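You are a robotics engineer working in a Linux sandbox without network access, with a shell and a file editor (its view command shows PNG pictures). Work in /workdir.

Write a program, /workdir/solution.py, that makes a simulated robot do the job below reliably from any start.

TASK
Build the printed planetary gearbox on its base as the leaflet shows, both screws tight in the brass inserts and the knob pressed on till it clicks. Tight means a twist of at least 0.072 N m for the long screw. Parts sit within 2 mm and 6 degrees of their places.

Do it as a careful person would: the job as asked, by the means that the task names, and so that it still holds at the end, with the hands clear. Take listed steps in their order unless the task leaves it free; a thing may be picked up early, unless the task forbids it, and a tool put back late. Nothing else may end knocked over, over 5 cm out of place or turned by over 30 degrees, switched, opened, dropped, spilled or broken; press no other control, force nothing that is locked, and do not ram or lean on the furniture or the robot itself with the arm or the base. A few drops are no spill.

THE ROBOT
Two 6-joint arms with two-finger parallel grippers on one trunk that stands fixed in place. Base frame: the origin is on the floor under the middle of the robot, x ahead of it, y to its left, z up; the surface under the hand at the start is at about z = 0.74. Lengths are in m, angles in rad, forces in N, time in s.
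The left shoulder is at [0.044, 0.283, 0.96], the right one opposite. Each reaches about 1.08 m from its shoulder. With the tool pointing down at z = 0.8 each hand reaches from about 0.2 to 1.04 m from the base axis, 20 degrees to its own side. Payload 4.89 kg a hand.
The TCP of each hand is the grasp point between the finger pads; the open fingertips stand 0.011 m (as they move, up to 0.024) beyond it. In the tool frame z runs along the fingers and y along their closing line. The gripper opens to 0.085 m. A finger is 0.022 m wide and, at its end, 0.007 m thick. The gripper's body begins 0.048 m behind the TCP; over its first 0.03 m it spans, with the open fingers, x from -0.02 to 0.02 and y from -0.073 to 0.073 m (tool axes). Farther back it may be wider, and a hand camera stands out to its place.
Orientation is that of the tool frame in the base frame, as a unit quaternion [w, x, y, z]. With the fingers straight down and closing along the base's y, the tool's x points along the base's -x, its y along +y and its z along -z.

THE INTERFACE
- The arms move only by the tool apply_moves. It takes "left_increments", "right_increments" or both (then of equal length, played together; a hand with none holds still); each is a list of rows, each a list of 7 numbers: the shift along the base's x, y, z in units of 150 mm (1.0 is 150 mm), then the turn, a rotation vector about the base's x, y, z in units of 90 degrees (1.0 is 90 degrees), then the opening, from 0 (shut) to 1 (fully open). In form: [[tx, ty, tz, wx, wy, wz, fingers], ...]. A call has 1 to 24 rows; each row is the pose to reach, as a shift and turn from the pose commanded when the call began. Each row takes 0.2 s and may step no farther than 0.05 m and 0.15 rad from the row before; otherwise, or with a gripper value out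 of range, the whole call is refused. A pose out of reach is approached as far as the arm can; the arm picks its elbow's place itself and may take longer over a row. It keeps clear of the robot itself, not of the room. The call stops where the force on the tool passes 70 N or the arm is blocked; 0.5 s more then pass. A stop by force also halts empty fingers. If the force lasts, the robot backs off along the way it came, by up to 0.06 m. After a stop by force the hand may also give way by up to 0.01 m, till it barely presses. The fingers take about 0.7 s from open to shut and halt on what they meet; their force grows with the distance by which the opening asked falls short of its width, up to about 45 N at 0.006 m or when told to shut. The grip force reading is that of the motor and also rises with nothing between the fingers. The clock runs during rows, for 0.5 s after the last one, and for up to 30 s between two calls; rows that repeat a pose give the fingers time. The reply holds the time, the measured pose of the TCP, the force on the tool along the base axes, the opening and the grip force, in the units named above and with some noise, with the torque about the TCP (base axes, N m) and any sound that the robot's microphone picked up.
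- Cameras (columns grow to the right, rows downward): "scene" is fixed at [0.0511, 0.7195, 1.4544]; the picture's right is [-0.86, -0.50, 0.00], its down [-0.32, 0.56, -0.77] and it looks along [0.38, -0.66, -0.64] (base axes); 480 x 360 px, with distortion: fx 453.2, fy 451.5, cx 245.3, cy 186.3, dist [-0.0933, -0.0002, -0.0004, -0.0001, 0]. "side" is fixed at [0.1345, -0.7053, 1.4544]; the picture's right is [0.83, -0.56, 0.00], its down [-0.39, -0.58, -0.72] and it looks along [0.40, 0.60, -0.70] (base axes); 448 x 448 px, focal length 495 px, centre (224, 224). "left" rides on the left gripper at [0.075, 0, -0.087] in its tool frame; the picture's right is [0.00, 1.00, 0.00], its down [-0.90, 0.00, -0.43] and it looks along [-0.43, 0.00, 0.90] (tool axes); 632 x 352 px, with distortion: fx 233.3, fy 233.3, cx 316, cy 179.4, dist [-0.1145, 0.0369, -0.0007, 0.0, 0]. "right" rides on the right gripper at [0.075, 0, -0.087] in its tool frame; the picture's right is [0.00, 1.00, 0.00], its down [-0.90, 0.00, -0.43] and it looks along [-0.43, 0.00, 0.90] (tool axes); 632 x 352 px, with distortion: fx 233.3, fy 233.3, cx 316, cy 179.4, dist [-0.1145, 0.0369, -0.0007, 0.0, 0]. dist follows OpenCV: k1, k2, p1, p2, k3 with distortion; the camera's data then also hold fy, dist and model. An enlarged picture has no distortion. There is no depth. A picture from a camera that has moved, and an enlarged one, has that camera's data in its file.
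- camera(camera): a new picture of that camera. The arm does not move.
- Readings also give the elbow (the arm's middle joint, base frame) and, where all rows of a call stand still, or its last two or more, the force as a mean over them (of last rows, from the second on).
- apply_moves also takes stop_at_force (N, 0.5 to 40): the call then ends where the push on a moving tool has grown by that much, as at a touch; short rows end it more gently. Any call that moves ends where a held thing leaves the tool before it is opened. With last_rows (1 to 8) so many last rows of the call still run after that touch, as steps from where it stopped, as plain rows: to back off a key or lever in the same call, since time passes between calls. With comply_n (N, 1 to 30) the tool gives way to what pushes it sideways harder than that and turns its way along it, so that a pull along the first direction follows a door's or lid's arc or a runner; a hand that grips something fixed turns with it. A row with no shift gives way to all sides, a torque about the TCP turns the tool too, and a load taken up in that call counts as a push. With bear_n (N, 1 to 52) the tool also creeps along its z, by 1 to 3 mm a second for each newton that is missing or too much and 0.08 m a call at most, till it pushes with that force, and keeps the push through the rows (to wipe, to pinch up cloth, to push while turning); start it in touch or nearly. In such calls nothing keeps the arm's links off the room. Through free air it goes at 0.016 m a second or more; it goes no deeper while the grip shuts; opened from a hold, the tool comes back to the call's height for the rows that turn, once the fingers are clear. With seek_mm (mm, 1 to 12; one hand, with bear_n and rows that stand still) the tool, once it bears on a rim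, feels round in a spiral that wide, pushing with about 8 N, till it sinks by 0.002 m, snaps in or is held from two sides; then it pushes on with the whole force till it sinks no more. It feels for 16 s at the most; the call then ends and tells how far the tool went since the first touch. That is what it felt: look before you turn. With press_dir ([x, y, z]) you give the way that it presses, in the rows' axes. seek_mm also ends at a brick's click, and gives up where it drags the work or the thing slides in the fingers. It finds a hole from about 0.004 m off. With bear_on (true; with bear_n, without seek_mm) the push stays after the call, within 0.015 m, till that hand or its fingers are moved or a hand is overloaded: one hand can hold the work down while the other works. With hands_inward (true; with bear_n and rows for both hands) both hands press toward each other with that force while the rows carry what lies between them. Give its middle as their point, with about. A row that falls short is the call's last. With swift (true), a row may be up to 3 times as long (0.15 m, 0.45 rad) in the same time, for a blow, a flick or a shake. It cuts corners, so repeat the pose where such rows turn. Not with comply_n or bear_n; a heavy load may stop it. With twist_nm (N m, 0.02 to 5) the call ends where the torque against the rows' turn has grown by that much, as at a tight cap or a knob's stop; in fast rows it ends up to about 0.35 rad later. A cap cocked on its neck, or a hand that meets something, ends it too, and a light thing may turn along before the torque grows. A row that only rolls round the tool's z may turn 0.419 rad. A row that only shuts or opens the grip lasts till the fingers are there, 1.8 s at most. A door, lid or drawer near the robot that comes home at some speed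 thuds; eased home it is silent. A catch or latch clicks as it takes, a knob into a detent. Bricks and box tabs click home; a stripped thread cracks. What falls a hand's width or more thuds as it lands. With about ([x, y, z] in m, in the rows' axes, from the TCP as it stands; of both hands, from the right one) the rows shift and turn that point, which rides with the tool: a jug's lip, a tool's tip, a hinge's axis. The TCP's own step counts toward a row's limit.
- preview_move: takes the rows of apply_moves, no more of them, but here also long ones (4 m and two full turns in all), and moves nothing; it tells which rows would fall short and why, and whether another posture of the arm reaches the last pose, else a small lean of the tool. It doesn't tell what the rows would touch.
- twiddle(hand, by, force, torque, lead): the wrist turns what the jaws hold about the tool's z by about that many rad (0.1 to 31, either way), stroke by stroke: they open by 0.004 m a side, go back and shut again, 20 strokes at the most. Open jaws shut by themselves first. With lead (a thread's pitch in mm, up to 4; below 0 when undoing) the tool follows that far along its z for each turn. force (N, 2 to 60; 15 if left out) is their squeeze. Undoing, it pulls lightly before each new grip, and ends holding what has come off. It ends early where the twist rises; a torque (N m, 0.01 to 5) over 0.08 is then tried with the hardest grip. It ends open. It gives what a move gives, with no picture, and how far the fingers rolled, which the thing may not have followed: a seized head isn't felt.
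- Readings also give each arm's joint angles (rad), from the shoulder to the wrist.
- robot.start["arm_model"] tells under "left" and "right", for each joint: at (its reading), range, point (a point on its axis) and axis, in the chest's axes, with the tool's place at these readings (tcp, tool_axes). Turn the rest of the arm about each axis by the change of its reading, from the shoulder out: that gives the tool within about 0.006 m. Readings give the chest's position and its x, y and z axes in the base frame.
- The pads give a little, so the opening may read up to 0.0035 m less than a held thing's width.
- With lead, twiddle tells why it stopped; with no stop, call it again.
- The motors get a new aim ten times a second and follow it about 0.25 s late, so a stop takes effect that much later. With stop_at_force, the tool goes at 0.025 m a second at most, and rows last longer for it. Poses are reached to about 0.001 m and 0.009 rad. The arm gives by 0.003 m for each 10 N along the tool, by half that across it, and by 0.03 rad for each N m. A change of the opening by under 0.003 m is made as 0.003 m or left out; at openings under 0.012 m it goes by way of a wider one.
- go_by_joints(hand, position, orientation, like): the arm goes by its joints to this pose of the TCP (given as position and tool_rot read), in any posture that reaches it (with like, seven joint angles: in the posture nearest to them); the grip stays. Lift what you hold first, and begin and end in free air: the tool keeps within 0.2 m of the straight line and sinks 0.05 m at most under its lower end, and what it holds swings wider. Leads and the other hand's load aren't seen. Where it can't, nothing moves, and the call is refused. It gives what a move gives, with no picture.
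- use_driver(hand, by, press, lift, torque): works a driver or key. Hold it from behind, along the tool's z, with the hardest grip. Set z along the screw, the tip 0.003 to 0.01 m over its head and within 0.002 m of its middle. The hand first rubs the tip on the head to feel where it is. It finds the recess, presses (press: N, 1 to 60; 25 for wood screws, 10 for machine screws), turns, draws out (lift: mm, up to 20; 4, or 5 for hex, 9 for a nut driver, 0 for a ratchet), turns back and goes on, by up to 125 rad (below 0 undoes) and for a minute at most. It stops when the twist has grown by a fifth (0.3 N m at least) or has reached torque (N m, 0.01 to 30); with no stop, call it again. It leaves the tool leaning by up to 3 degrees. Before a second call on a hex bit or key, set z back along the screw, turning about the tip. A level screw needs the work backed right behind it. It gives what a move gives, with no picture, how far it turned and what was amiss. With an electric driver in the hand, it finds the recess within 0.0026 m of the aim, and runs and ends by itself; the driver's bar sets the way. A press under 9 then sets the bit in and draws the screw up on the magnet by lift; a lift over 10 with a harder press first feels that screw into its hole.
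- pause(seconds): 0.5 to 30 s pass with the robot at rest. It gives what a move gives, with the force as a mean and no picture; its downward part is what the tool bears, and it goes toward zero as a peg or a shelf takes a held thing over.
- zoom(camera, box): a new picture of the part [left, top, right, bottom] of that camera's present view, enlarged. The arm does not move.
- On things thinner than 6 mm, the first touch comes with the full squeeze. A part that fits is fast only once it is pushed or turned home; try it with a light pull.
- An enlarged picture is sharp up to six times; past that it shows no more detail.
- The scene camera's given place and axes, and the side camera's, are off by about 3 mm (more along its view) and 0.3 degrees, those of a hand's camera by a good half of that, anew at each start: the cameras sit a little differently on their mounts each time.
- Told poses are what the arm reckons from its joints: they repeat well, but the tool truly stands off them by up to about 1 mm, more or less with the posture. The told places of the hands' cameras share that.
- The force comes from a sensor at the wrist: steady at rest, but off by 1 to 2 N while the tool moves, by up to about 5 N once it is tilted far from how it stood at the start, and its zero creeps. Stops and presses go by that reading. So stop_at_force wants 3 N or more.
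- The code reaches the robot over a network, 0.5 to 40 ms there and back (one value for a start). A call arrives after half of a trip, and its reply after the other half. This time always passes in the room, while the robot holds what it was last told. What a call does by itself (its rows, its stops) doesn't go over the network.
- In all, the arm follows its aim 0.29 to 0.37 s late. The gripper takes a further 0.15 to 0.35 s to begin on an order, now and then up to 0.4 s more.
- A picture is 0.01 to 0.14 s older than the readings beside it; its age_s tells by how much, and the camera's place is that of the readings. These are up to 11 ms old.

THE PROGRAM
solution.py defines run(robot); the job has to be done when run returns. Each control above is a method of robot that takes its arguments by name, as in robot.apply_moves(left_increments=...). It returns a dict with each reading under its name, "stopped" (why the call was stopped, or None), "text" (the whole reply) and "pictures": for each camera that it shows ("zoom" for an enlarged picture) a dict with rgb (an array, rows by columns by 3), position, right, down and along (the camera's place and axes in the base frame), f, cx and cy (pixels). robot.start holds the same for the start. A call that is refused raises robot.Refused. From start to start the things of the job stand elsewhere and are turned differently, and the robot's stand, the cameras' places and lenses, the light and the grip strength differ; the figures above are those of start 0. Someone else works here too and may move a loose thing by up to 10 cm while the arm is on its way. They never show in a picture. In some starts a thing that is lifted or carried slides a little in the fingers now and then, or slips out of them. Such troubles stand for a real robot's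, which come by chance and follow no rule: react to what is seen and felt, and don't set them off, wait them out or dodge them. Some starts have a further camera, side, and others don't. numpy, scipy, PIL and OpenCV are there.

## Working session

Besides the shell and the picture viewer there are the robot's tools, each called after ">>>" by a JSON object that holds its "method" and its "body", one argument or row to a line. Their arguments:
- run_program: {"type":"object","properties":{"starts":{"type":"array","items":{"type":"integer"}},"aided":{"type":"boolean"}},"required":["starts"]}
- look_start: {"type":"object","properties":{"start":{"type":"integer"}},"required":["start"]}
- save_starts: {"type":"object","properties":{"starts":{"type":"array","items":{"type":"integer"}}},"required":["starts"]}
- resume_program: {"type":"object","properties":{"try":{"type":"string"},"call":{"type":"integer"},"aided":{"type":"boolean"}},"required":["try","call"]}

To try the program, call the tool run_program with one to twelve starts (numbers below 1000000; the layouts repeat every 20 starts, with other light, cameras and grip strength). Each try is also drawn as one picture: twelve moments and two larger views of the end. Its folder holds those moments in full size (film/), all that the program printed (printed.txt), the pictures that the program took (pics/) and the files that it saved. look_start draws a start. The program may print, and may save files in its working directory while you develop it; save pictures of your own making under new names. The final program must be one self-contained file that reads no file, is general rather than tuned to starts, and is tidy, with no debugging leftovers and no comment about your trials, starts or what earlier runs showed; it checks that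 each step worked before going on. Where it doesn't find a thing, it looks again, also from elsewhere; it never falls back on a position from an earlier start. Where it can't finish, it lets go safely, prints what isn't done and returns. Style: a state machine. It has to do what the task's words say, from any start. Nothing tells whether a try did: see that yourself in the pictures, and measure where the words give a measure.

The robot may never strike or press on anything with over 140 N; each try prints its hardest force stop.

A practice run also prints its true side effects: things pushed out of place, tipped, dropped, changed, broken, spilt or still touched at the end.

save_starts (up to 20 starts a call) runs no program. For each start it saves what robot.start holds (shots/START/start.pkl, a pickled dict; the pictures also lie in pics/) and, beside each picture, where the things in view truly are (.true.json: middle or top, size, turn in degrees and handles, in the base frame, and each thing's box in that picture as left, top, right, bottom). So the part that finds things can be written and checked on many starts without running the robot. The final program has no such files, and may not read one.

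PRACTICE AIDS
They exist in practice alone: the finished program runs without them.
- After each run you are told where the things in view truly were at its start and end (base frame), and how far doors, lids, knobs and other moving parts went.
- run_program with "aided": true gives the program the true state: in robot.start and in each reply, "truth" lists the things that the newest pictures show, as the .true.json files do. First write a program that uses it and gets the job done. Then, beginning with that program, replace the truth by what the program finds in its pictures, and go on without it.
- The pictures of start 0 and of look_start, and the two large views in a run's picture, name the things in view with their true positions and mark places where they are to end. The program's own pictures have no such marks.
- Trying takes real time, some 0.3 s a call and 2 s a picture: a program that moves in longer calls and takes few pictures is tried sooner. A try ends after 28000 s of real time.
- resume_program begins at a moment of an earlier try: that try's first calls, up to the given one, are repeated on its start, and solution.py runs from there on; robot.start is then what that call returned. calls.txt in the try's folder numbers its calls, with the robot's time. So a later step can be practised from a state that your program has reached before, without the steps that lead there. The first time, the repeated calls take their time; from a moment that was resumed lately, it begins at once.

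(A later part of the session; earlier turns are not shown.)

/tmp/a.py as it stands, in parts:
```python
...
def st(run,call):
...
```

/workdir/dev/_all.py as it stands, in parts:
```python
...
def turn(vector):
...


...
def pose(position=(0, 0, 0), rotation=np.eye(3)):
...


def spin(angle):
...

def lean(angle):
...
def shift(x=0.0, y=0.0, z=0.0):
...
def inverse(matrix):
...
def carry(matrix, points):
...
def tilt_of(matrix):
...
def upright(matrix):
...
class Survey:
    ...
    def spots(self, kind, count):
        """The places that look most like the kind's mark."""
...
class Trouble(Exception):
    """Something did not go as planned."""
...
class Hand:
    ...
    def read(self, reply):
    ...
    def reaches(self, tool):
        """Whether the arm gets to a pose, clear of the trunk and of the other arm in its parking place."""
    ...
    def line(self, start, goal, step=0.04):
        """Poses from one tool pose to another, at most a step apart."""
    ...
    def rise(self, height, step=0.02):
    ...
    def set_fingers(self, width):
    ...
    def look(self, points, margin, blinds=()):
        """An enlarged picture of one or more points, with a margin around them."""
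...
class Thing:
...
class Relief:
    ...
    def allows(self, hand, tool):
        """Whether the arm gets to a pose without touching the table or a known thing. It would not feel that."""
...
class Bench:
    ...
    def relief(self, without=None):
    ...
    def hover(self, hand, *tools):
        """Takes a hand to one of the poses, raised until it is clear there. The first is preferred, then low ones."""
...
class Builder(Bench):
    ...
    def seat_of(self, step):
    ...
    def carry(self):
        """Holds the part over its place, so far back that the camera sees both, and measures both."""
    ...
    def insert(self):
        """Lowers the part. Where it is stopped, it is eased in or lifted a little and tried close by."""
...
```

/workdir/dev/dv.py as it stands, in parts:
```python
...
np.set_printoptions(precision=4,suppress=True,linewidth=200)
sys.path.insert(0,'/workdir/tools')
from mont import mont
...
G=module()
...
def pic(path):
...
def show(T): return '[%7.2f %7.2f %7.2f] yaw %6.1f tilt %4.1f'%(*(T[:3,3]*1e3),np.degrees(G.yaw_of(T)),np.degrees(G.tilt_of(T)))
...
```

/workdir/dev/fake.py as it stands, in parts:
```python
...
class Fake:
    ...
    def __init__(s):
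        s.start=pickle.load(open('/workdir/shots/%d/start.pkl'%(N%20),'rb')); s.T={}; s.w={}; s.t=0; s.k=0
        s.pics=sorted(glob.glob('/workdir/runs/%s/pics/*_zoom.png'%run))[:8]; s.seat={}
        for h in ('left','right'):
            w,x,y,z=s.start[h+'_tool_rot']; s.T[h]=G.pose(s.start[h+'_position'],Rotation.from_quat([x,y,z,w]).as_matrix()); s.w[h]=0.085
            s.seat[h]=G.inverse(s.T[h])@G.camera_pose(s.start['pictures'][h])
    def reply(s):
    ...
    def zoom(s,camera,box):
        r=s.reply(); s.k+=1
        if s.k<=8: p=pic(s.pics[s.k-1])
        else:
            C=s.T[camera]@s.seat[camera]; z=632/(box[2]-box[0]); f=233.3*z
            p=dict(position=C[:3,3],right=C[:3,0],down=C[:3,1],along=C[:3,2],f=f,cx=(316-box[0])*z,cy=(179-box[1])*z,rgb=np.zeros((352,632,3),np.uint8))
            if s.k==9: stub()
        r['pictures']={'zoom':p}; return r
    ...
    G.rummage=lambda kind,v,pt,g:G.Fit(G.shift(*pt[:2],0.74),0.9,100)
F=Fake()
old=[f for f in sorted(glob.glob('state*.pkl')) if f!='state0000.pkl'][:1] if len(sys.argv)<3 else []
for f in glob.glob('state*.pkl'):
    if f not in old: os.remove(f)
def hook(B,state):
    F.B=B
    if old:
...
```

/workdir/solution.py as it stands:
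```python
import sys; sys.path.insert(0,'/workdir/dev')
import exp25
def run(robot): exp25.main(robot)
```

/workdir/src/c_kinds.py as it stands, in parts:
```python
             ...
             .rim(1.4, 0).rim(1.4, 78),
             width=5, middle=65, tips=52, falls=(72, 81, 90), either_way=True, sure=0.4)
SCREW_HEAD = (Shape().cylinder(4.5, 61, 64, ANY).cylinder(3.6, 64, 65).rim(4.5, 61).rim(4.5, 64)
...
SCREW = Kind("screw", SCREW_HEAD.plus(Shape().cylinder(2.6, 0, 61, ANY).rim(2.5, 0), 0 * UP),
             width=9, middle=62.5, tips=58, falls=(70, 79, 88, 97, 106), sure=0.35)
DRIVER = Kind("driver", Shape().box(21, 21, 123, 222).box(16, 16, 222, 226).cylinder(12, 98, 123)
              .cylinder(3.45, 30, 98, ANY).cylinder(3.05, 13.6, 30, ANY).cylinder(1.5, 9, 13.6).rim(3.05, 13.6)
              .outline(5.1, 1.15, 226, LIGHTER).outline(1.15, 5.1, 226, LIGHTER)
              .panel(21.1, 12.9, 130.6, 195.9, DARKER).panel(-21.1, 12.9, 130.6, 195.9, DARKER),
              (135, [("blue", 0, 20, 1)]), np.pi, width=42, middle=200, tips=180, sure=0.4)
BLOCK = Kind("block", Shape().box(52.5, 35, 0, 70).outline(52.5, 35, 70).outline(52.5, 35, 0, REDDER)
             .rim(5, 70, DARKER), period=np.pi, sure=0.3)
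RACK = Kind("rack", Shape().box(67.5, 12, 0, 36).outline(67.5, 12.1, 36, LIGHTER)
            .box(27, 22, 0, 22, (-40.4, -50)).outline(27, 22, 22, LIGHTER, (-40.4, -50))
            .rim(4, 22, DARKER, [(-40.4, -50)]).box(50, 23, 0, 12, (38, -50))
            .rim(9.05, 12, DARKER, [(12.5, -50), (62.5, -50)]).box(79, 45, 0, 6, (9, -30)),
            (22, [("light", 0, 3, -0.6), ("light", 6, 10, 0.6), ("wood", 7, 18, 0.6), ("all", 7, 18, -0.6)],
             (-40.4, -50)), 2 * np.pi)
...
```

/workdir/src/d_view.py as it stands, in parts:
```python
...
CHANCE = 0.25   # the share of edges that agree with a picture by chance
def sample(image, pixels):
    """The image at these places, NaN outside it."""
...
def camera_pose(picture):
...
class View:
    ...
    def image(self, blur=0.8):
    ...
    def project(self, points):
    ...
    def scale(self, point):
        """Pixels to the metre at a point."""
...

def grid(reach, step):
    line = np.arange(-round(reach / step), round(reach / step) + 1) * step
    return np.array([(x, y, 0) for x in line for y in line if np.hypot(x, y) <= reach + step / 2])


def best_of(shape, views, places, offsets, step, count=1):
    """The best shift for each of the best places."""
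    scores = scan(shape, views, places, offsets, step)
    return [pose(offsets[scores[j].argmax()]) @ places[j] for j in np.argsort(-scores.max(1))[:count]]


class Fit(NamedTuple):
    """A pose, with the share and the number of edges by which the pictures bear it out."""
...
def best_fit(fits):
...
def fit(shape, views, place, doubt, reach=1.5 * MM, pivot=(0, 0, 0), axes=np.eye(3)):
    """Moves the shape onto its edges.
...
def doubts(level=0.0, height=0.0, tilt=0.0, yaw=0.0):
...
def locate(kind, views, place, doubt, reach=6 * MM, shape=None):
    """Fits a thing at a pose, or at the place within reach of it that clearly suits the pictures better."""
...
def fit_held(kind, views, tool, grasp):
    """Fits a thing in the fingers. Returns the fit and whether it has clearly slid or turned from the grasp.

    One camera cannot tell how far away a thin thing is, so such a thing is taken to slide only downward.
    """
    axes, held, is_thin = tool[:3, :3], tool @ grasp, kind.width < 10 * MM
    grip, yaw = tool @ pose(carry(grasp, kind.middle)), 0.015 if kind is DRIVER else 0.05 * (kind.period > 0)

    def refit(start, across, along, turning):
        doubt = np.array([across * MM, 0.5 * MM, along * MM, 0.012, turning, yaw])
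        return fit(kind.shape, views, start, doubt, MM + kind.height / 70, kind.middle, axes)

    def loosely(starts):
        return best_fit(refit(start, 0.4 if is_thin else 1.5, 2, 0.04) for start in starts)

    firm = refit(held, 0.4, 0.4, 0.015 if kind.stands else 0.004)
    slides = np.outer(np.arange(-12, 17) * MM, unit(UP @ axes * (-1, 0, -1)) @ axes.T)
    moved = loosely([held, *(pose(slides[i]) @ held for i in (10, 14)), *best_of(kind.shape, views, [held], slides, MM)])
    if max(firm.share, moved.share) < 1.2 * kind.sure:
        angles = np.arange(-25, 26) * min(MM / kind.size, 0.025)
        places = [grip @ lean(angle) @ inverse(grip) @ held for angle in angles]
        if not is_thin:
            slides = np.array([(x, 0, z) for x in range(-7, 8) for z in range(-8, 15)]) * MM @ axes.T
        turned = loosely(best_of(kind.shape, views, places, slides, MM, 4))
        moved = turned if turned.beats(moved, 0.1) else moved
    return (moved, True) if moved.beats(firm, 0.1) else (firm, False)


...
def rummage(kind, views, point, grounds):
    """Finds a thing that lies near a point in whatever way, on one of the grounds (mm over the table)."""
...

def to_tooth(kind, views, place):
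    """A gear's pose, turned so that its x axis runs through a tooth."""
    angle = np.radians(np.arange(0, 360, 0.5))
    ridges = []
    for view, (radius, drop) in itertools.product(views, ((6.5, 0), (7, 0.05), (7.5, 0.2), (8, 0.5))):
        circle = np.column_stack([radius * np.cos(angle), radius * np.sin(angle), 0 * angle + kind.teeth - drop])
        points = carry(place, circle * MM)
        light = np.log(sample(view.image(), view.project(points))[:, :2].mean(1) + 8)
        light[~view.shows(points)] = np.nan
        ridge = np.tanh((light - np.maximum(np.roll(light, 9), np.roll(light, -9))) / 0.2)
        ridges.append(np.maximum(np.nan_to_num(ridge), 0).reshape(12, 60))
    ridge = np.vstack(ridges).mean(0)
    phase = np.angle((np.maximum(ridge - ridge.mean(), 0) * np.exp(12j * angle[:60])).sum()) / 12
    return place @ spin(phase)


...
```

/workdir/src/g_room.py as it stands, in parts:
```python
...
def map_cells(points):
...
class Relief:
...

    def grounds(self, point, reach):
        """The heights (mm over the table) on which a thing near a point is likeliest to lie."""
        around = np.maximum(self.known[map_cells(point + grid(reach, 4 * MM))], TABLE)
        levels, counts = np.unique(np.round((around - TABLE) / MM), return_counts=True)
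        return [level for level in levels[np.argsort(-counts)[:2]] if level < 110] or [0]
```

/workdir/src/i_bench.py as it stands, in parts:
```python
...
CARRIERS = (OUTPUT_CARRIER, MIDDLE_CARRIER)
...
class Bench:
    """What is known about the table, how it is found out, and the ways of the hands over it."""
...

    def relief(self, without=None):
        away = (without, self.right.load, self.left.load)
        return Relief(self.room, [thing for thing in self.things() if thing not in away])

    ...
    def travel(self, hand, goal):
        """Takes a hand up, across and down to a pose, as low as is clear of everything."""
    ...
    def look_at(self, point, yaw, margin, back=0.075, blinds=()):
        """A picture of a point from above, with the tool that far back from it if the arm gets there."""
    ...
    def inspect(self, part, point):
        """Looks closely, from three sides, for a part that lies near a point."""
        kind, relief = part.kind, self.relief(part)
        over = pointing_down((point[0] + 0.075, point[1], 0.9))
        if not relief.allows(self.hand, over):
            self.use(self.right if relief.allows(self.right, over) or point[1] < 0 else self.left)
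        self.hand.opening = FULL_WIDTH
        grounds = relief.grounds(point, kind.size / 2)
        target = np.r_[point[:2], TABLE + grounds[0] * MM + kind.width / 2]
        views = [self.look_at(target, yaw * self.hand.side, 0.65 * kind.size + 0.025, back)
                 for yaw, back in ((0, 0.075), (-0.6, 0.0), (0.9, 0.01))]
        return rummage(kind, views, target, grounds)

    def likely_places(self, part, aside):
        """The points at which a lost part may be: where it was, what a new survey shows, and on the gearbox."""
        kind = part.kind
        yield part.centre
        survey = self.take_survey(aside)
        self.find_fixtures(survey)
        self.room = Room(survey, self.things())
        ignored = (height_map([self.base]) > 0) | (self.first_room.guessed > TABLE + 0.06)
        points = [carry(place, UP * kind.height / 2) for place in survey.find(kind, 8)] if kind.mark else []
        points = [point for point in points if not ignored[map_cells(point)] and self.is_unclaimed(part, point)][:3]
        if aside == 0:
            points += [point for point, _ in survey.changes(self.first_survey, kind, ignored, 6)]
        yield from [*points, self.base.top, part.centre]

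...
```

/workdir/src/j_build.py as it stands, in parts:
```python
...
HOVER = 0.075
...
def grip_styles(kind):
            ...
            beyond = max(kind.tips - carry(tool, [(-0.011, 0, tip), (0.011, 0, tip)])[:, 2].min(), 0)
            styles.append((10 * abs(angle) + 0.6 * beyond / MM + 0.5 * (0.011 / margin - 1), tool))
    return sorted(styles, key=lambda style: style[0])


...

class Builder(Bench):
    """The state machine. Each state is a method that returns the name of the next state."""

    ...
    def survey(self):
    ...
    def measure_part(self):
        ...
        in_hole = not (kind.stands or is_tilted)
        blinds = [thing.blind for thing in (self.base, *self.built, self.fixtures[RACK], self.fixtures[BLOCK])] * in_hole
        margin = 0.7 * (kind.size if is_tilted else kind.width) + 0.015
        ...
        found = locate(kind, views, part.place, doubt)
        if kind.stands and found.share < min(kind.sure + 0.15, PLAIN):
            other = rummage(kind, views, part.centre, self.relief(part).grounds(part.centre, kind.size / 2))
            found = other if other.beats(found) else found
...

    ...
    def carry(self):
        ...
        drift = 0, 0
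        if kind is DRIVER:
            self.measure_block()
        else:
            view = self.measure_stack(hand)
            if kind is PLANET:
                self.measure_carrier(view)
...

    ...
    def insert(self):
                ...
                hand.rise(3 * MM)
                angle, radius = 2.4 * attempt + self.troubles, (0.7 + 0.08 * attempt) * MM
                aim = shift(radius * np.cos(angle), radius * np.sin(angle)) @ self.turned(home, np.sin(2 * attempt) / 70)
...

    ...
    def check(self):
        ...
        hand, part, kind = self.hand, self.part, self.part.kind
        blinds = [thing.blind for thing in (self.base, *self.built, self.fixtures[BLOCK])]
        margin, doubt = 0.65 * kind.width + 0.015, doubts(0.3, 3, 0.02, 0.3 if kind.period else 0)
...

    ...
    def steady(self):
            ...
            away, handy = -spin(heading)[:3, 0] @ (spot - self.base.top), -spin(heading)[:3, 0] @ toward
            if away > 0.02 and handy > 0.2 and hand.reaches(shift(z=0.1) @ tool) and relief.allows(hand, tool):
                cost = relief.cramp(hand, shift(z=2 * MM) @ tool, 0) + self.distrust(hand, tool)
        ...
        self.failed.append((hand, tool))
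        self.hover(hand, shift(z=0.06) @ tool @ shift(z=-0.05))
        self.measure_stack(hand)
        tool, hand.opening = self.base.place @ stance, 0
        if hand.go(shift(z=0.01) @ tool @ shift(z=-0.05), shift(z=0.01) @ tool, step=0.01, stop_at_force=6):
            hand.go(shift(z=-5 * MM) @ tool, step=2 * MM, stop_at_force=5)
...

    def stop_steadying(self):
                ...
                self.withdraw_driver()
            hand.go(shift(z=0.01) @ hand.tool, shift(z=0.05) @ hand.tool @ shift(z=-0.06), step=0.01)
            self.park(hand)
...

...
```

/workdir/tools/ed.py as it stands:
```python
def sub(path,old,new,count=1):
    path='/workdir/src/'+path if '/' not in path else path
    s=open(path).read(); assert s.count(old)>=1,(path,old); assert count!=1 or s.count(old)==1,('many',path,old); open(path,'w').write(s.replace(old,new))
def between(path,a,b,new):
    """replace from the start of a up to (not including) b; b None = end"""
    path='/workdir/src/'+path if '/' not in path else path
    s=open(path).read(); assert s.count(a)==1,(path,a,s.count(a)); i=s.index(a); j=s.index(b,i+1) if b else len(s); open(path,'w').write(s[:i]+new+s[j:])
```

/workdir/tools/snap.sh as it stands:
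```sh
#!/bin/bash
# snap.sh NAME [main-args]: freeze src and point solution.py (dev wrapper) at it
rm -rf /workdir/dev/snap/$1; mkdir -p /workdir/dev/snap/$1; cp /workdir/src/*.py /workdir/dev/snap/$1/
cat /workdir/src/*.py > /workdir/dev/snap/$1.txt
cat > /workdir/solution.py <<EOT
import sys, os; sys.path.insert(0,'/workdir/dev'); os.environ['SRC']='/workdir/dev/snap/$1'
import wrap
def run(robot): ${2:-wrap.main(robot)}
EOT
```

View /workdir/v/a.jpg

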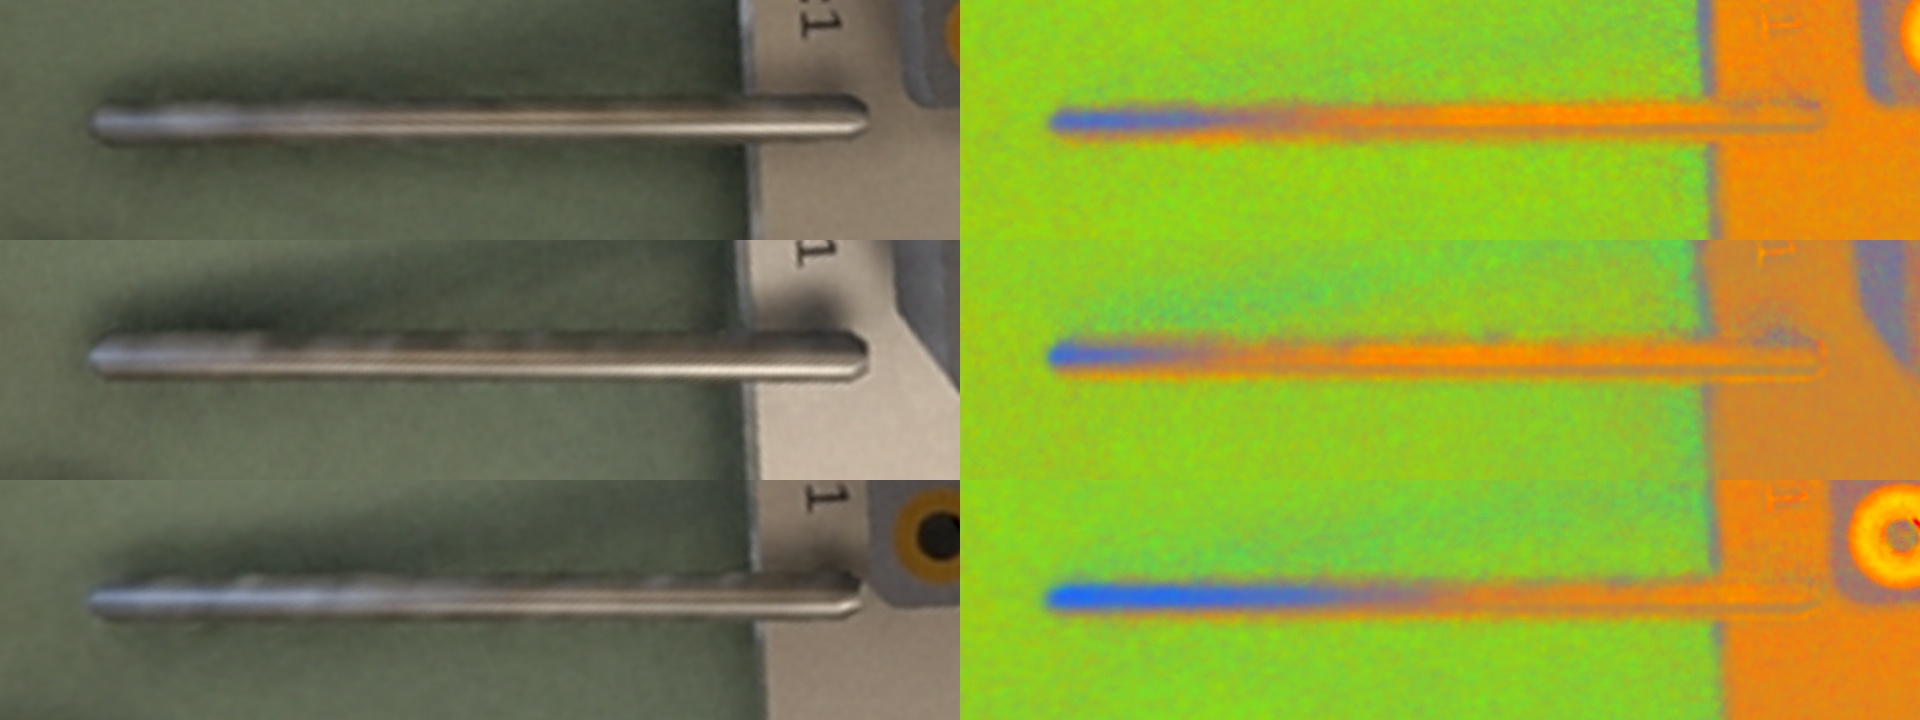

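```bash
cd /workdir; cat > /tmp/e5.py <<'EOF'
import sys; sys.path.insert(0,'/workdir/tools')
from ed import *
sub('d_view.py','''def to_tooth(''','''def stripiness(kind, views, rods):
    """How clearly lying rods (rows of centre, heading and tilt) show as stripes that end where they do."""
    half = kind.height / 2 / MM
    probes = [(along, 0, 0, 4, 1) for along in np.linspace(2 - half, half - 2, 20)]
    probes += [(side * (half + beyond), 0, 0, 4, -1.5) for side in (-1, 1) for beyond in (2, 5)]
    probes += [(half - 2, side * 3.6, 4, 0, 1.5) for side in (-1, 1) if kind is SCREW]
    probes, (heading, tilt) = np.array(probes), rods[:, 3:].T
    axes = np.array([[np.cos(heading) * np.sin(tilt), np.sin(heading) * np.sin(tilt), np.cos(tilt)],
                     [-np.sin(heading), np.cos(heading), 0 * tilt]]).transpose(2, 0, 1)
    points = [rods[:, None, :3] + (probes[:, :2] + side * probes[:, 2:4]) * MM @ axes for side in (0, -1, 1)]
    scores = []
    for view in views:
        middle, one, other = sample(view.image(0.7 * MM * view.scale(rods[0, :3])), view.project(np.array(points)))
        ridge = np.sqrt(np.maximum(((middle - one) * (middle - other)).mean(-1), 0)) / (middle.mean(-1) + 15)
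        scores.append(np.nan_to_num(np.tanh(ridge / 0.1)) @ probes[:, 4] / np.maximum(probes[:, 4], 0).sum())
    return np.mean(scores, 0)


def trace(kind, views, point, reach):
    """Finds a lying rod near a point. Its shiny sides mirror what it lies on, so it has no sharp edges to fit."""
    across, along = (line.ravel() for line in np.meshgrid(np.arange(-reach, reach, 1.8 * MM), np.arange(-reach, reach, 7 * MM)))
    starts = []
    for heading in np.arange(0, np.pi, 0.05):
        centres = carry(pose(point) @ spin(heading), np.column_stack([along, across, 0 * along]))
        rods = np.hstack([centres, np.tile((heading, np.pi / 2), (len(centres), 1))])
        scores = stripiness(kind, views[:1], rods)
        starts.append((scores.max(), rods[scores.argmax()]))
    starts = [rod for _, rod in sorted(starts, key=lambda start: -start[0])[:8]]
    fits, chance = [], np.random.default_rng(0)
    for start, turned in itertools.product(starts, (0, np.pi)[:2 - kind.either_way]):
        rods = start + (0, 0, 0, turned, 0) + chance.normal(size=(1500, 5)) * (3 * MM, 3 * MM, 7 * MM, 0.04, 0.2)
        for _ in range(10):
            scores = stripiness(kind, views, rods)
            best = rods[np.argsort(-scores)[:20]]
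            rods = chance.multivariate_normal(best.mean(0), 2 * np.cov(best.T), 200)
        *centre, heading, tilt = best.mean(0)
        place = pose(centre) @ spin(heading) @ lean(tilt) @ shift(z=-kind.height / 2)
        fits.append(Fit(place, scores.max(), 100))
    return best_fit(fits)


def to_tooth(''')
EOF
python3 /tmp/e5.py
cat > dev/t_rod.py <<'EOF'
import sys,time; sys.path.insert(0,'/workdir/dev')
from m5 import *
r='023_start74'
for calls,pt in (((273,275,277),(.443,.018,.745)),((308,310,312),(.4465,-.008,.745)),((314,316,318),(.427,-.047,.745)),((326,328,330),(.443,.018,.745)),((296,298,300),(.476,-.034,.745)),((302,304,306),(.544,.092,.745)),((320,322,324),(.402,.06,.772))):
    A=[view(r,c) for c in calls]; t=time.process_time()
    f=G.trace(G.DOWEL,A,np.array(pt),0.05)
    print(calls,G.carry(f.place,[(0,0,0),(0,0,.078)]).ravel()*1e3,'%.2f'%f.share,'%.1fs'%(time.process_time()-t))
EOF
python3 dev/t_rod.py
```

```text
(273, 275, 277) [456.6673 -40.0701 742.1047 440.8031  35.4994 753.131 ] 0.95 0.7s
(308, 310, 312) [456.9734 -41.2244 740.5601 440.6961  33.1333 757.5888] 0.93 0.7s
(314, 316, 318) [456.8921 -42.4502 742.5079 441.0389  32.6157 756.5718] 0.92 0.7s
(326, 328, 330) [456.1862 -40.1821 743.1932 440.236   34.9364 756.8609] 0.95 0.7s
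(296, 298, 300) [457.4743 -41.8782 740.2116 441.1637  32.1557 758.5676] 0.92 0.9s
(302, 304, 306) [540.8418  93.6865 774.8082 557.5994  92.0296 698.6476] 0.76 0.7s
(320, 322, 324) [368.6013  99.9033 748.7028 443.6497 121.155  748.3866] 0.87 0.8s
```

```bash
cd /workdir; cat > /tmp/e6.py <<'EOF'
import sys; sys.path.insert(0,'/workdir/tools')
from ed import *
between('d_view.py','def stripiness(','def to_tooth(','''def lattice(*lines):
    return np.stack(np.meshgrid(*lines), -1).reshape(-1, len(lines))


def stripiness(kind, views, rods):
    """How clearly lying rods (rows of centre, heading, tilt) show as grey stripes that end where they do."""
    half = kind.height / 2 / MM
    probes = [(along, 0, 0, 3.5, 1) for along in np.linspace(1.5 - half, half - 1.5, 20)]
    probes += [(side * (half + beyond), 0, 0, 3.5, -1) for side in (-1, 1) for beyond in (1.5, 4, 7)]
    probes += [(half - 2, side * 3.6, 3.5, 0, 1.5) for side in (-1, 1) if kind is SCREW]
    probes, (heading, tilt) = np.array(probes), rods[:, 3:].T
    axes = np.array([[np.cos(heading) * np.sin(tilt), np.sin(heading) * np.sin(tilt), np.cos(tilt)],
                     [-np.sin(heading), np.cos(heading), 0 * tilt]]).transpose(2, 0, 1)
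    points = np.array([rods[:, None, :3] + (probes[:, :2] + side * probes[:, 2:4]) * MM @ axes for side in (0, -1, 1)])
    scores = []
    for view in views:
        middle, one, other = sample(view.image(0.7 * MM * view.scale(rods[0, :3])), view.project(points))
        level = middle.mean(-1) + 15
        ridge = np.sqrt(np.maximum(((middle - one) * (middle - other)).mean(-1), 0)) / level
        tinge = np.maximum(middle @ (-0.5, 1, -0.5) / 0.11, middle @ (1, 0, -1) / 0.55) / level
        marks = np.nan_to_num(np.tanh(ridge / 0.15) * np.clip(2 - 2 * tinge, 0, 1))
        scores.append(marks @ probes[:, 4] / np.maximum(probes[:, 4], 0).sum())
    return np.mean(scores, 0)


def trace(kind, views, relief, point, heading):
    """Fits a rod that lies about so. Its shiny sides mirror the ground, so it has no sharp edges to go by."""
    steps = lattice(*[np.linspace(-1, 1, 7)] * 3) * (7 * MM, 3 * MM, 0.07)
    for size in (1, 0.5, 0.2):
        rods = relief.lay(kind, point + size * steps * (1, 1, 0) @ turn(UP * heading).T, heading + size * steps[:, 2])
        scores = stripiness(kind, views, rods)
        *point, heading, tilt = rods[scores.argmax()]
    return Fit(pose(point) @ spin(heading) @ lean(tilt) @ shift(z=-kind.height / 2), scores.max(), 100)


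def find_rod(kind, views, relief, point):
    """Finds a rod that lies near a point."""
    offsets, starts = lattice(np.arange(-49, 50, 7), np.arange(-50, 50, 1.8), [0]) * MM, []
    for heading in np.arange(0, np.pi, 0.05):
        centres = point + offsets @ turn(UP * heading).T
        scores = stripiness(kind, views[:1], np.hstack([centres, np.tile((heading, np.pi / 2), (len(centres), 1))]))
        starts.append((scores.max(), centres[scores.argmax()], heading))
    starts = sorted(starts, key=lambda start: -start[0])[:10]
    return best_fit(trace(kind, views, relief, centre, heading + turned)
                    for _, centre, heading in starts for turned in (0, np.pi)[:2 - kind.either_way])


''')
sub('g_room.py','''    def grounds(self''','''    def lay(self, kind, centres, headings):
        """How rods come to rest on the known things: rows of centre, heading and tilt."""
        along, pitches = np.linspace(-0.5, 0.5, 53) * kind.height, np.linspace(-0.6, 0.6, 121)[:, None]
        ways = np.column_stack([np.cos(headings), np.sin(headings), 0 * headings])
        ground = np.maximum(self.known[map_cells(centres[:, None] + along[:, None] * ways[:, None])], TABLE)
        axis = ground + np.where(along > kind.height / 2 - 4 * MM, kind.width / 2, 2.5 * MM)
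        is_under = np.abs(along) < kind.height / 2 * np.cos(pitches) + 0.5 * MM
        heights = ((axis[:, None] - along * np.tan(pitches)) * is_under).max(2)
        return np.column_stack([centres[:, :2], heights.min(1), headings, np.pi / 2 - pitches[heights.argmin(1), 0]])

    def grounds(self''')
EOF
python3 /tmp/e6.py
cat > dev/t_rod.py <<'EOF'
import sys,time; sys.path.insert(0,'/workdir/dev'); sys.path.insert(0,'/tmp')
from m5 import *
from a import st
r='023_start74'; B=st(r,272); rel=B.relief(B.part)
for calls,pt in (((273,275,277),(.443,.018,.745)),((308,310,312),(.4465,-.008,.745)),((314,316,318),(.427,-.047,.745)),((326,328,330),(.443,.018,.745)),((296,298,300),(.476,-.034,.745)),((302,304,306),(.544,.092,.745)),((320,322,324),(.402,.06,.772))):
    A=[view(r,c) for c in calls]; t=time.process_time()
    f=G.find_rod(G.DOWEL,A,rel,np.array(pt))
    print(calls,G.carry(f.place,[(0,0,0),(0,0,.078)]).ravel()*1e3,'%.2f'%f.share,'%.1fs'%(time.process_time()-t))
EOF
cp /tmp/a.py dev/a.py; python3 dev/t_rod.py
```

```text
(273, 275, 277) [456.3675 -40.0874 742.5662 440.8536  35.4603 754.2224] 0.91 1.4s
(308, 310, 312) [456.664  -39.402  742.5913 440.2698  35.9595 754.2474] 0.89 1.4s
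(314, 316, 318) [457.4048 -41.2113 742.8302 441.2634  34.3201 753.7145] 0.86 1.4s
(326, 328, 330) [456.3008 -39.3879 742.5913 440.2584  36.0493 754.2474] 0.90 1.4s
(296, 298, 300) [456.9334 -38.7354 742.5913 439.3856  36.3659 754.2474] 0.89 1.4s
(302, 304, 306) [614.4561  39.8736 776.3966 544.4987  46.1111 742.4693] 0.03 1.4s
(320, 322, 324) [361.7266   6.8454 752.5    437.1846  26.596  752.5   ] 0.70 1.4s
```

```bash
cd /workdir; cat > /tmp/e7.py <<'EOF'
import sys; sys.path.insert(0,'/workdir/tools')
from ed import *
sub('d_view.py','''shift(z=-kind.height / 2), scores.max(), 100)''','''shift(z=-kind.height / 2), scores.max() - CHANCE, 100)''')
sub('c_kinds.py','tips=52, falls=(72, 81, 90), either_way','tips=52, rests=[(0, 6), (0, 10)], either_way')
sub('c_kinds.py','tips=58, falls=(70, 79, 88, 97, 106), sure','tips=58, rests=[(0, 6), (0, 29)], sure')
sub('i_bench.py','''    def relief(self, without=None):''','''    def blinds(self):
        """What hides the lower end of a thing that stands in a hole."""
        return [thing.blind for thing in (self.base, *self.built, self.fixtures[RACK], self.fixtures[BLOCK])]

    def relief(self, without=None):''')
between('i_bench.py','''        views = [self.look_at(target, yaw * self.hand.side''','''    def likely_places''','''        blinds = [] if kind.stands else self.blinds()
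        views = [self.look_at(target, yaw * self.hand.side, 0.65 * kind.size + 0.025, back, blinds)
                 for yaw, back in ((0, 0.075), (-0.6, 0.0), (0.9, 0.01))]
        if kind.stands:
            return rummage(kind, views, target, grounds)
        return max(rummage(kind, views, target, []), find_rod(kind, views, relief, target), key=lambda found: found.share)

''')
between('j_build.py','''        blinds = [thing.blind for thing in (self.base, *self.built, self.fixtures[RACK]''','''        if kind.stands and found.share <''','''        blinds, relief = self.blinds() if in_hole else [], self.relief(part)
        margin = 0.7 * (kind.size if is_tilted else kind.width) + 0.015
        views = [self.look_at(part.top if in_hole else part.centre, hand.heading(self.approach), margin, blinds=blinds)]
        self.travel(hand, self.approach @ shift(z=-HOVER))
        views.append(hand.look(part.middle, margin + min(kind.height, 0.08) / 6, blinds))
        if in_hole:
            found = locate(kind, views, part.place, doubts(5, 0.7, 0.02, 0.1 if kind.period else 0))
        elif kind.stands:
            found = locate(kind, views, part.place, doubts(5, 0.7 + 1.3 * is_tilted, 0.3, 0.1 * bool(kind.period or is_tilted)))
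        else:
            found = trace(kind, views, relief, part.centre, np.arctan2(part.place[1, 2], part.place[0, 2]))
''')
sub('j_build.py','self.relief(part).grounds(part.centre','relief.grounds(part.centre')
sub('j_build.py','''            styles.append((10 * abs(angle) + 0.6 * beyond / MM + 0.5 * (0.011 / margin - 1), tool))''','''            unseen = angle < 0 and not kind.stands   # the camera could not tell where a rod's end is
            styles.append((10 * abs(angle) + 0.6 * beyond / MM + 0.5 * (0.011 / margin - 1) + 3 * unseen, tool))''')
between('j_build.py','''        blinds = [thing.blind for thing in (self.base, *self.built, self.fixtures[BLOCK])]''','''        if kind is DRIVER:
            return "check_screws"''','''        margin, blinds = 0.65 * kind.width + 0.015, self.blinds()
        play = 5 if kind is DRIVER else 1   # the driver may lean in its block
        doubt = doubts(0.3 * play ** 2, 3, 0.02, 0.3 if kind.period else 0)
        hand.rise(0.03)
        views = [hand.look(part.top, margin, blinds)]
        for yaw in (0.8, -0.8, None):
            place, share, _ = locate(kind, views, part.place, doubt, 2 * MM * play)
            if share > 0.6 * kind.sure and abs((place - part.place)[2, 3]) < 1.6 * MM * play and tilt_of(place) < 0.07:
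                break
            if yaw is None:
                part.lost = True
                raise Trouble("it does not sit in its place")
            views.append(self.look_at(part.top, yaw, margin, 0.0, blinds))
            doubt[:2] = 1 * MM * play
''')
sub('j_build.py','''        if kind is DRIVER:
            return "check_screws"
        if kind in CARRIERS:
            part.place = upright(place)
''','''        if kind in (*CARRIERS, DRIVER):
            part.place = upright(place @ pose(kind.middle)) @ pose(-kind.middle)
        if kind is DRIVER:
            return "check_screws"
''')
sub('j_build.py','(0.7 + 0.08 * attempt) * MM','(0.7 + 0.08 * attempt) * (1 + self.troubles / 5) * MM')
between('d_view.py','''    def refit(start, across''','''    firm =''','''    def refit(start, across, along, turning):
        doubt = np.array([across * MM, 0.5 * MM, along * MM, max(turning / 2, 0.012), turning, yaw])
        return fit(kind.shape, views, start, doubt, MM + kind.height / 70, kind.middle, axes)

    def loosely(starts):
        return best_fit(refit(start, 0.4 if is_thin else 1.5, 2, 0.04) for start in starts)

''')
sub('d_view.py','''        angles = np.arange(-25, 26) * min(MM / kind.size, 0.025)
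        places = [grip @ lean(angle) @ inverse(grip) @ held for angle in angles]
''','''        angles = np.arange(-25, 26) * min(MM / kind.size, 0.025)
        rolls = np.linspace(-0.03, 0.03, 5) if kind is DRIVER else [0]
        places = [grip @ pose(rotation=turn(vector)) @ inverse(grip) @ held for vector in lattice(rolls, angles, [0])]
''')
# move lattice next to grid
sub('d_view.py','''def lattice(*lines):
    return np.stack(np.meshgrid(*lines), -1).reshape(-1, len(lines))


''','')
between('d_view.py','def grid(reach','def best_of','''def lattice(*lines):
    return np.stack(np.meshgrid(*lines), -1).reshape(-1, len(lines))


def grid(reach, step):
    line = np.arange(-round(reach / step), round(reach / step) + 1) * step
    offsets = lattice(line, line, [0])
    return offsets[np.linalg.norm(offsets, axis=1) <= reach + step / 2]


''')
EOF
python3 /tmp/e7.py; python3 - <<'EOF'
import re
p='/workdir/dev/fake.py'; s=open(p).read()
s=s.replace("s.seat[h]=G.inverse(s.T[h])@G.camera_pose(s.start['pictures'][h])","s.seat[h]=G.CAMERA_SEAT")
s=s.replace("if s.k<=8: p=pic(s.pics[s.k-1])","if s.k<=8: p=pic(s.pics[s.k-1])")
s=s.replace("F=Fake()\n","""F=Fake()
YAW={0:100,1:100,2:107,3:100,4:65,5:66,6:90,7:90,8:90,9:90,10:76,11:94,12:94,13:56,14:90,15:77,16:92,17:115,18:85,19:89}
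def find_driver(self,survey):
    spot=survey.spots(G.DRIVER,1)[0][0]; p=G.shift(*spot[:2],0.74)@G.spin(np.radians(YAW[N%20])); self.fixtures[G.BLOCK]=G.Thing(G.BLOCK,p); return p
G.Bench.find_driver=find_driver
""")
open(p,'w').write(s)
EOF
cat > dev/fakeall.sh <<'EOF'
#!/bin/bash
cd /workdir
printf "%s\n" 022_start40 022_start41 022_start42 022_start43 022_start44 022_start45 018_start6 018_start7 022_start48 023_start69 023_start70 022_start51 023_start72 023_start73 023_start74 023_start75 023_start76 023_start77 023_start78 023_start79 | xargs -P2 -I{} sh -c "python3 dev/fake.py {} $1 2>&1 | tail -1 | sed 's/^/{} /'"
EOF
chmod +x dev/fakeall.sh; time python3 dev/fake.py 023_start69 fresh; grep -v "^ \|^==" /tmp/fake/023_start69/log.txt
```

```text
END index 20 calls 497 real 88 cpu 88 mem 280 
/tmp/fake/023_start69
the screws tightened and the driver back in its block: the place is out of the hand's reach
The gearbox is built.
END index 20 calls 497 real 88 cpu 88 mem 280 
real	1m28.768s
user	1m28.552s
sys	0m0.877s
```

```bash
cd /workdir; grep -B12 -A6 "out of the hand" /tmp/fake/023_start69/log.txt | cut -c1-160; grep "driver\|block\|  base" /tmp/fake/023_start69/log.txt | head -3
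```

```text
      go<rise              #400 r [ 402.49 -105.43  876.49] yaw   52.5 tilt  0.0 err  -0.0   0.0   0.0 F   0.0   0.0   0.0 w 14.0 
== check [screw 2] call 400 t=608 real 85 cpu 85
      go<rise              #401 r [ 402.49 -105.43  906.49] yaw   52.5 tilt  0.0 err  -0.0   0.0   0.0 F   0.0   0.0   0.0 w 14.0 
== choose [the screws tightened and the driver back in its block] call 402 t=610 real 85 cpu 85
    plan right [ 380.50 -463.00  942.37] yaw   90.0 tilt  0.0 part [ 380.50 -463.00  740.00] yaw   90.0 tilt  0.0
== pick [the screws tightened and the driver back in its block] call 402 t=610 real 85 cpu 85
      go<pick              #407 r [ 380.50 -463.00  992.37] yaw   90.0 tilt  0.0 err  -0.0   0.0   0.0 F   0.0   0.0   0.0 w 54.0 
      go<pick              #408 r [ 380.50 -463.00  942.37] yaw   90.0 tilt  0.0 err  -0.0   0.0   0.0 F   0.0   0.0   0.0 w 54.0 
      set_fingers<pick     #409 r [ 380.50 -463.00  942.37] yaw   90.0 tilt  0.0 err  -0.0   0.0   0.0 F   0.0   0.0   0.0 w 41.0 
      go<rise              #410 r [ 380.50 -463.00 1017.37] yaw   90.0 tilt  0.0 err  -0.0   0.0   0.0 F   0.0   0.0   0.0 w 41.0 
== carry [the screws tightened and the driver back in its block] call 412 t=624 real 85 cpu 85
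== steady [the screws tightened and the driver back in its block] call 412 t=624 real 85 cpu 85
the screws tightened and the driver back in its block: the place is out of the hand's reach
== recover [the screws tightened and the driver back in its block] call 413 t=626 real 85 cpu 86
      go<rise              #416 r [ 380.50 -463.00 1042.37] yaw   90.0 tilt  0.0 err   0.0   0.0   0.0 F   0.0   0.0   0.0 w 41.0 
      go<stop_steadying    #418 l [ 350.00  680.00 1260.00] yaw    0.0 tilt  0.0 err   0.0   0.0  -0.0 F   0.0   0.0   0.0 w 85.0 
      go<park              #419 l [ 350.00  680.00 1150.00] yaw    0.0 tilt  0.0 err   0.0   0.0   0.0 F   0.0   0.0   0.0 w 85.0 
== carry [the screws tightened and the driver back in its block] call 419 t=634 real 85 cpu 86
== steady [the screws tightened and the driver back in its block] call 419 t=634 real 85 cpu 86
    base [ 383.13 -130.68  740.00] yaw   97.5 tilt  0.0
    block [ 380.50 -463.00  740.00] yaw   90.0 tilt  0.0
    driver [ 380.50 -463.00  740.00] yaw   90.0 tilt  0.0
```

```bash
cd /workdir; python3 - <<'EOF'
import sys; sys.path.insert(0,'/workdir/tools')
from ed import *
sub('j_build.py','''            if away > 0.02 and handy > 0.2 and hand.reaches(shift(z=0.1) @ tool) and relief.allows(hand, tool):''','''            if away > 0.02 and handy > 0.2 and hand.reaches(drawn_back(tool, 0.06)) and relief.allows(hand, tool):''')
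sub('j_build.py','self.hover(hand, shift(z=0.06) @ tool @ shift(z=-0.05))','self.hover(hand, drawn_back(tool, 0.06))')
sub('j_build.py','hand.go(shift(z=0.01) @ tool @ shift(z=-0.05), shift(z=0.01) @ tool,','hand.go(drawn_back(tool, 0.01), shift(z=0.01) @ tool,')
sub('j_build.py','shift(z=0.05) @ hand.tool @ shift(z=-0.06), step','drawn_back(hand.tool, 0.06), step')
sub('j_build.py','''class Builder(Bench):''','''def drawn_back(tool, height):
    return shift(z=height) @ tool @ shift(z=-0.05)


class Builder(Bench):''')
EOF
time dev/fakeall.sh fresh; for d in /tmp/fake/*/; do grep -v "^ \|^==\|^END\|^/tmp\|The gearbox is built" $d/log.txt | sed "s|^|$(basename $d) |"; done
```

```text
022_start40 END index 20 calls 483 real 55 cpu 54 mem 277 
022_start41 END index 20 calls 488 real 55 cpu 54 mem 270 
022_start42 END index 20 calls 484 real 51 cpu 50 mem 281 
022_start43 END index 20 calls 498 real 58 cpu 57 mem 277 
022_start44 END index 20 calls 483 real 59 cpu 58 mem 277 
022_start45 END index 20 calls 488 real 73 cpu 72 mem 281 
018_start6 END index 20 calls 484 real 50 cpu 49 mem 276 
018_start7 END index 20 calls 484 real 84 cpu 83 mem 267 
022_start48 END index 20 calls 485 real 65 cpu 64 mem 278 
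023_start70 END index 20 calls 491 real 60 cpu 59 mem 274 
023_start69 END index 20 calls 490 real 97 cpu 95 mem 281 
022_start51 END index 20 calls 487 real 59 cpu 58 mem 281 
023_start72 END index 20 calls 484 real 57 cpu 56 mem 280 
023_start73 END index 20 calls 485 real 57 cpu 56 mem 280 
023_start74 END index 20 calls 485 real 73 cpu 71 mem 277 
023_start75 END index 20 calls 483 real 62 cpu 61 mem 281 
Still running in the background as job /tmp/bash_jobs.1000/e4e510e3524a (pid 10271).
```

```bash
cd /workdir; head -1 runs/023_start74/log.txt; ls dev
```

```text
/workdir/runs/023_start74
__pycache__
_all.py
a.py
ba0.py
col0.py
dv.py
exp19.py
exp21.py
exp24.py
exp25.py
fake.py
fakeall.sh
gdata.py
grasps.pkl
grasps2.pkl
lib0.py
m1.py
m2.py
m3.py
m4.py
m5.py
m6.py
snap
src_022
src_old
t_cal.py
t_cal2.py
t_drv.py
t_fix.py
t_plate.py
t_rod.py
t_spot.py
t_survey.py
truth.py
vis0.py
wrap.py
```

```bash
cd /workdir; tail -n +17 /tmp/bash_jobs.1000/e4e510e3524a/stdout
cat > dev/drops.py <<'EOF'
"""practice of the recovery: the part of one step is let fall on purpose on its way"""
import sys,os; sys.path.insert(0,'/workdir/dev')
import wrap as W
from dv import G,np
def main(robot,plan,**kw):
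    N=int(os.getcwd().split('start')[-1]); first,drops,last=plan[N]
    drops=dict(drops); carry=G.Builder.carry; survey=G.Builder.survey
    def new_survey(B):
        out=survey(B); B.index=first; return out
    def new_carry(B):
        if B.index in drops:
            f=drops.pop(B.index); h=B.hand
            goal=G.shift(*(B.seat_of(B.step)-h.held)[:2,3]*f)@h.aim
            B.hover(h,goal); print('DROP at',W.show(h.held))
            keep,load=h.opening,h.load; h.load=None; h.set_fingers(h.width+0.008); h.load=load; h.set_fingers(keep)
        return carry(B)
    G.Builder.survey=new_survey; G.Builder.carry=new_carry
    W.main(robot,stop=lambda B,name:B.index>last,**kw)
EOF
tools/snap.sh 028 "__import__('drops').main(robot,{80:(5,{5:0.3,6:0.7},6),81:(0,{0:0.3,1:0.5},1),82:(5,{5:0.5,6:0.0},6),83:(0,{0:0.7,1:0.0},1),84:(0,{0:0.0,1:0.8},1),85:(5,{5:0.8,6:0.4},6),86:(0,{0:0.5,1:0.3},1),87:(5,{5:0.15,6:0.95},6)},limit=1800)"; cat solution.py
```

```text
023_start76 END index 20 calls 491 real 81 cpu 79 mem 271 
023_start77 END index 20 calls 490 real 64 cpu 63 mem 281 
023_start79 END index 20 calls 485 real 66 cpu 64 mem 283 
023_start78 END index 20 calls 488 real 77 cpu 75 mem 271 
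023_start76 the output carrier: the place is out of the hand's reach
import sys, os; sys.path.insert(0,'/workdir/dev'); os.environ['SRC']='/workdir/dev/snap/028'
import wrap
def run(robot): __import__('drops').main(robot,{80:(5,{5:0.3,6:0.7},6),81:(0,{0:0.3,1:0.5},1),82:(5,{5:0.5,6:0.0},6),83:(0,{0:0.7,1:0.0},1),84:(0,{0:0.0,1:0.8},1),85:(5,{5:0.8,6:0.4},6),86:(0,{0:0.5,1:0.3},1),87:(5,{5:0.15,6:0.95},6)},limit=1800)
```

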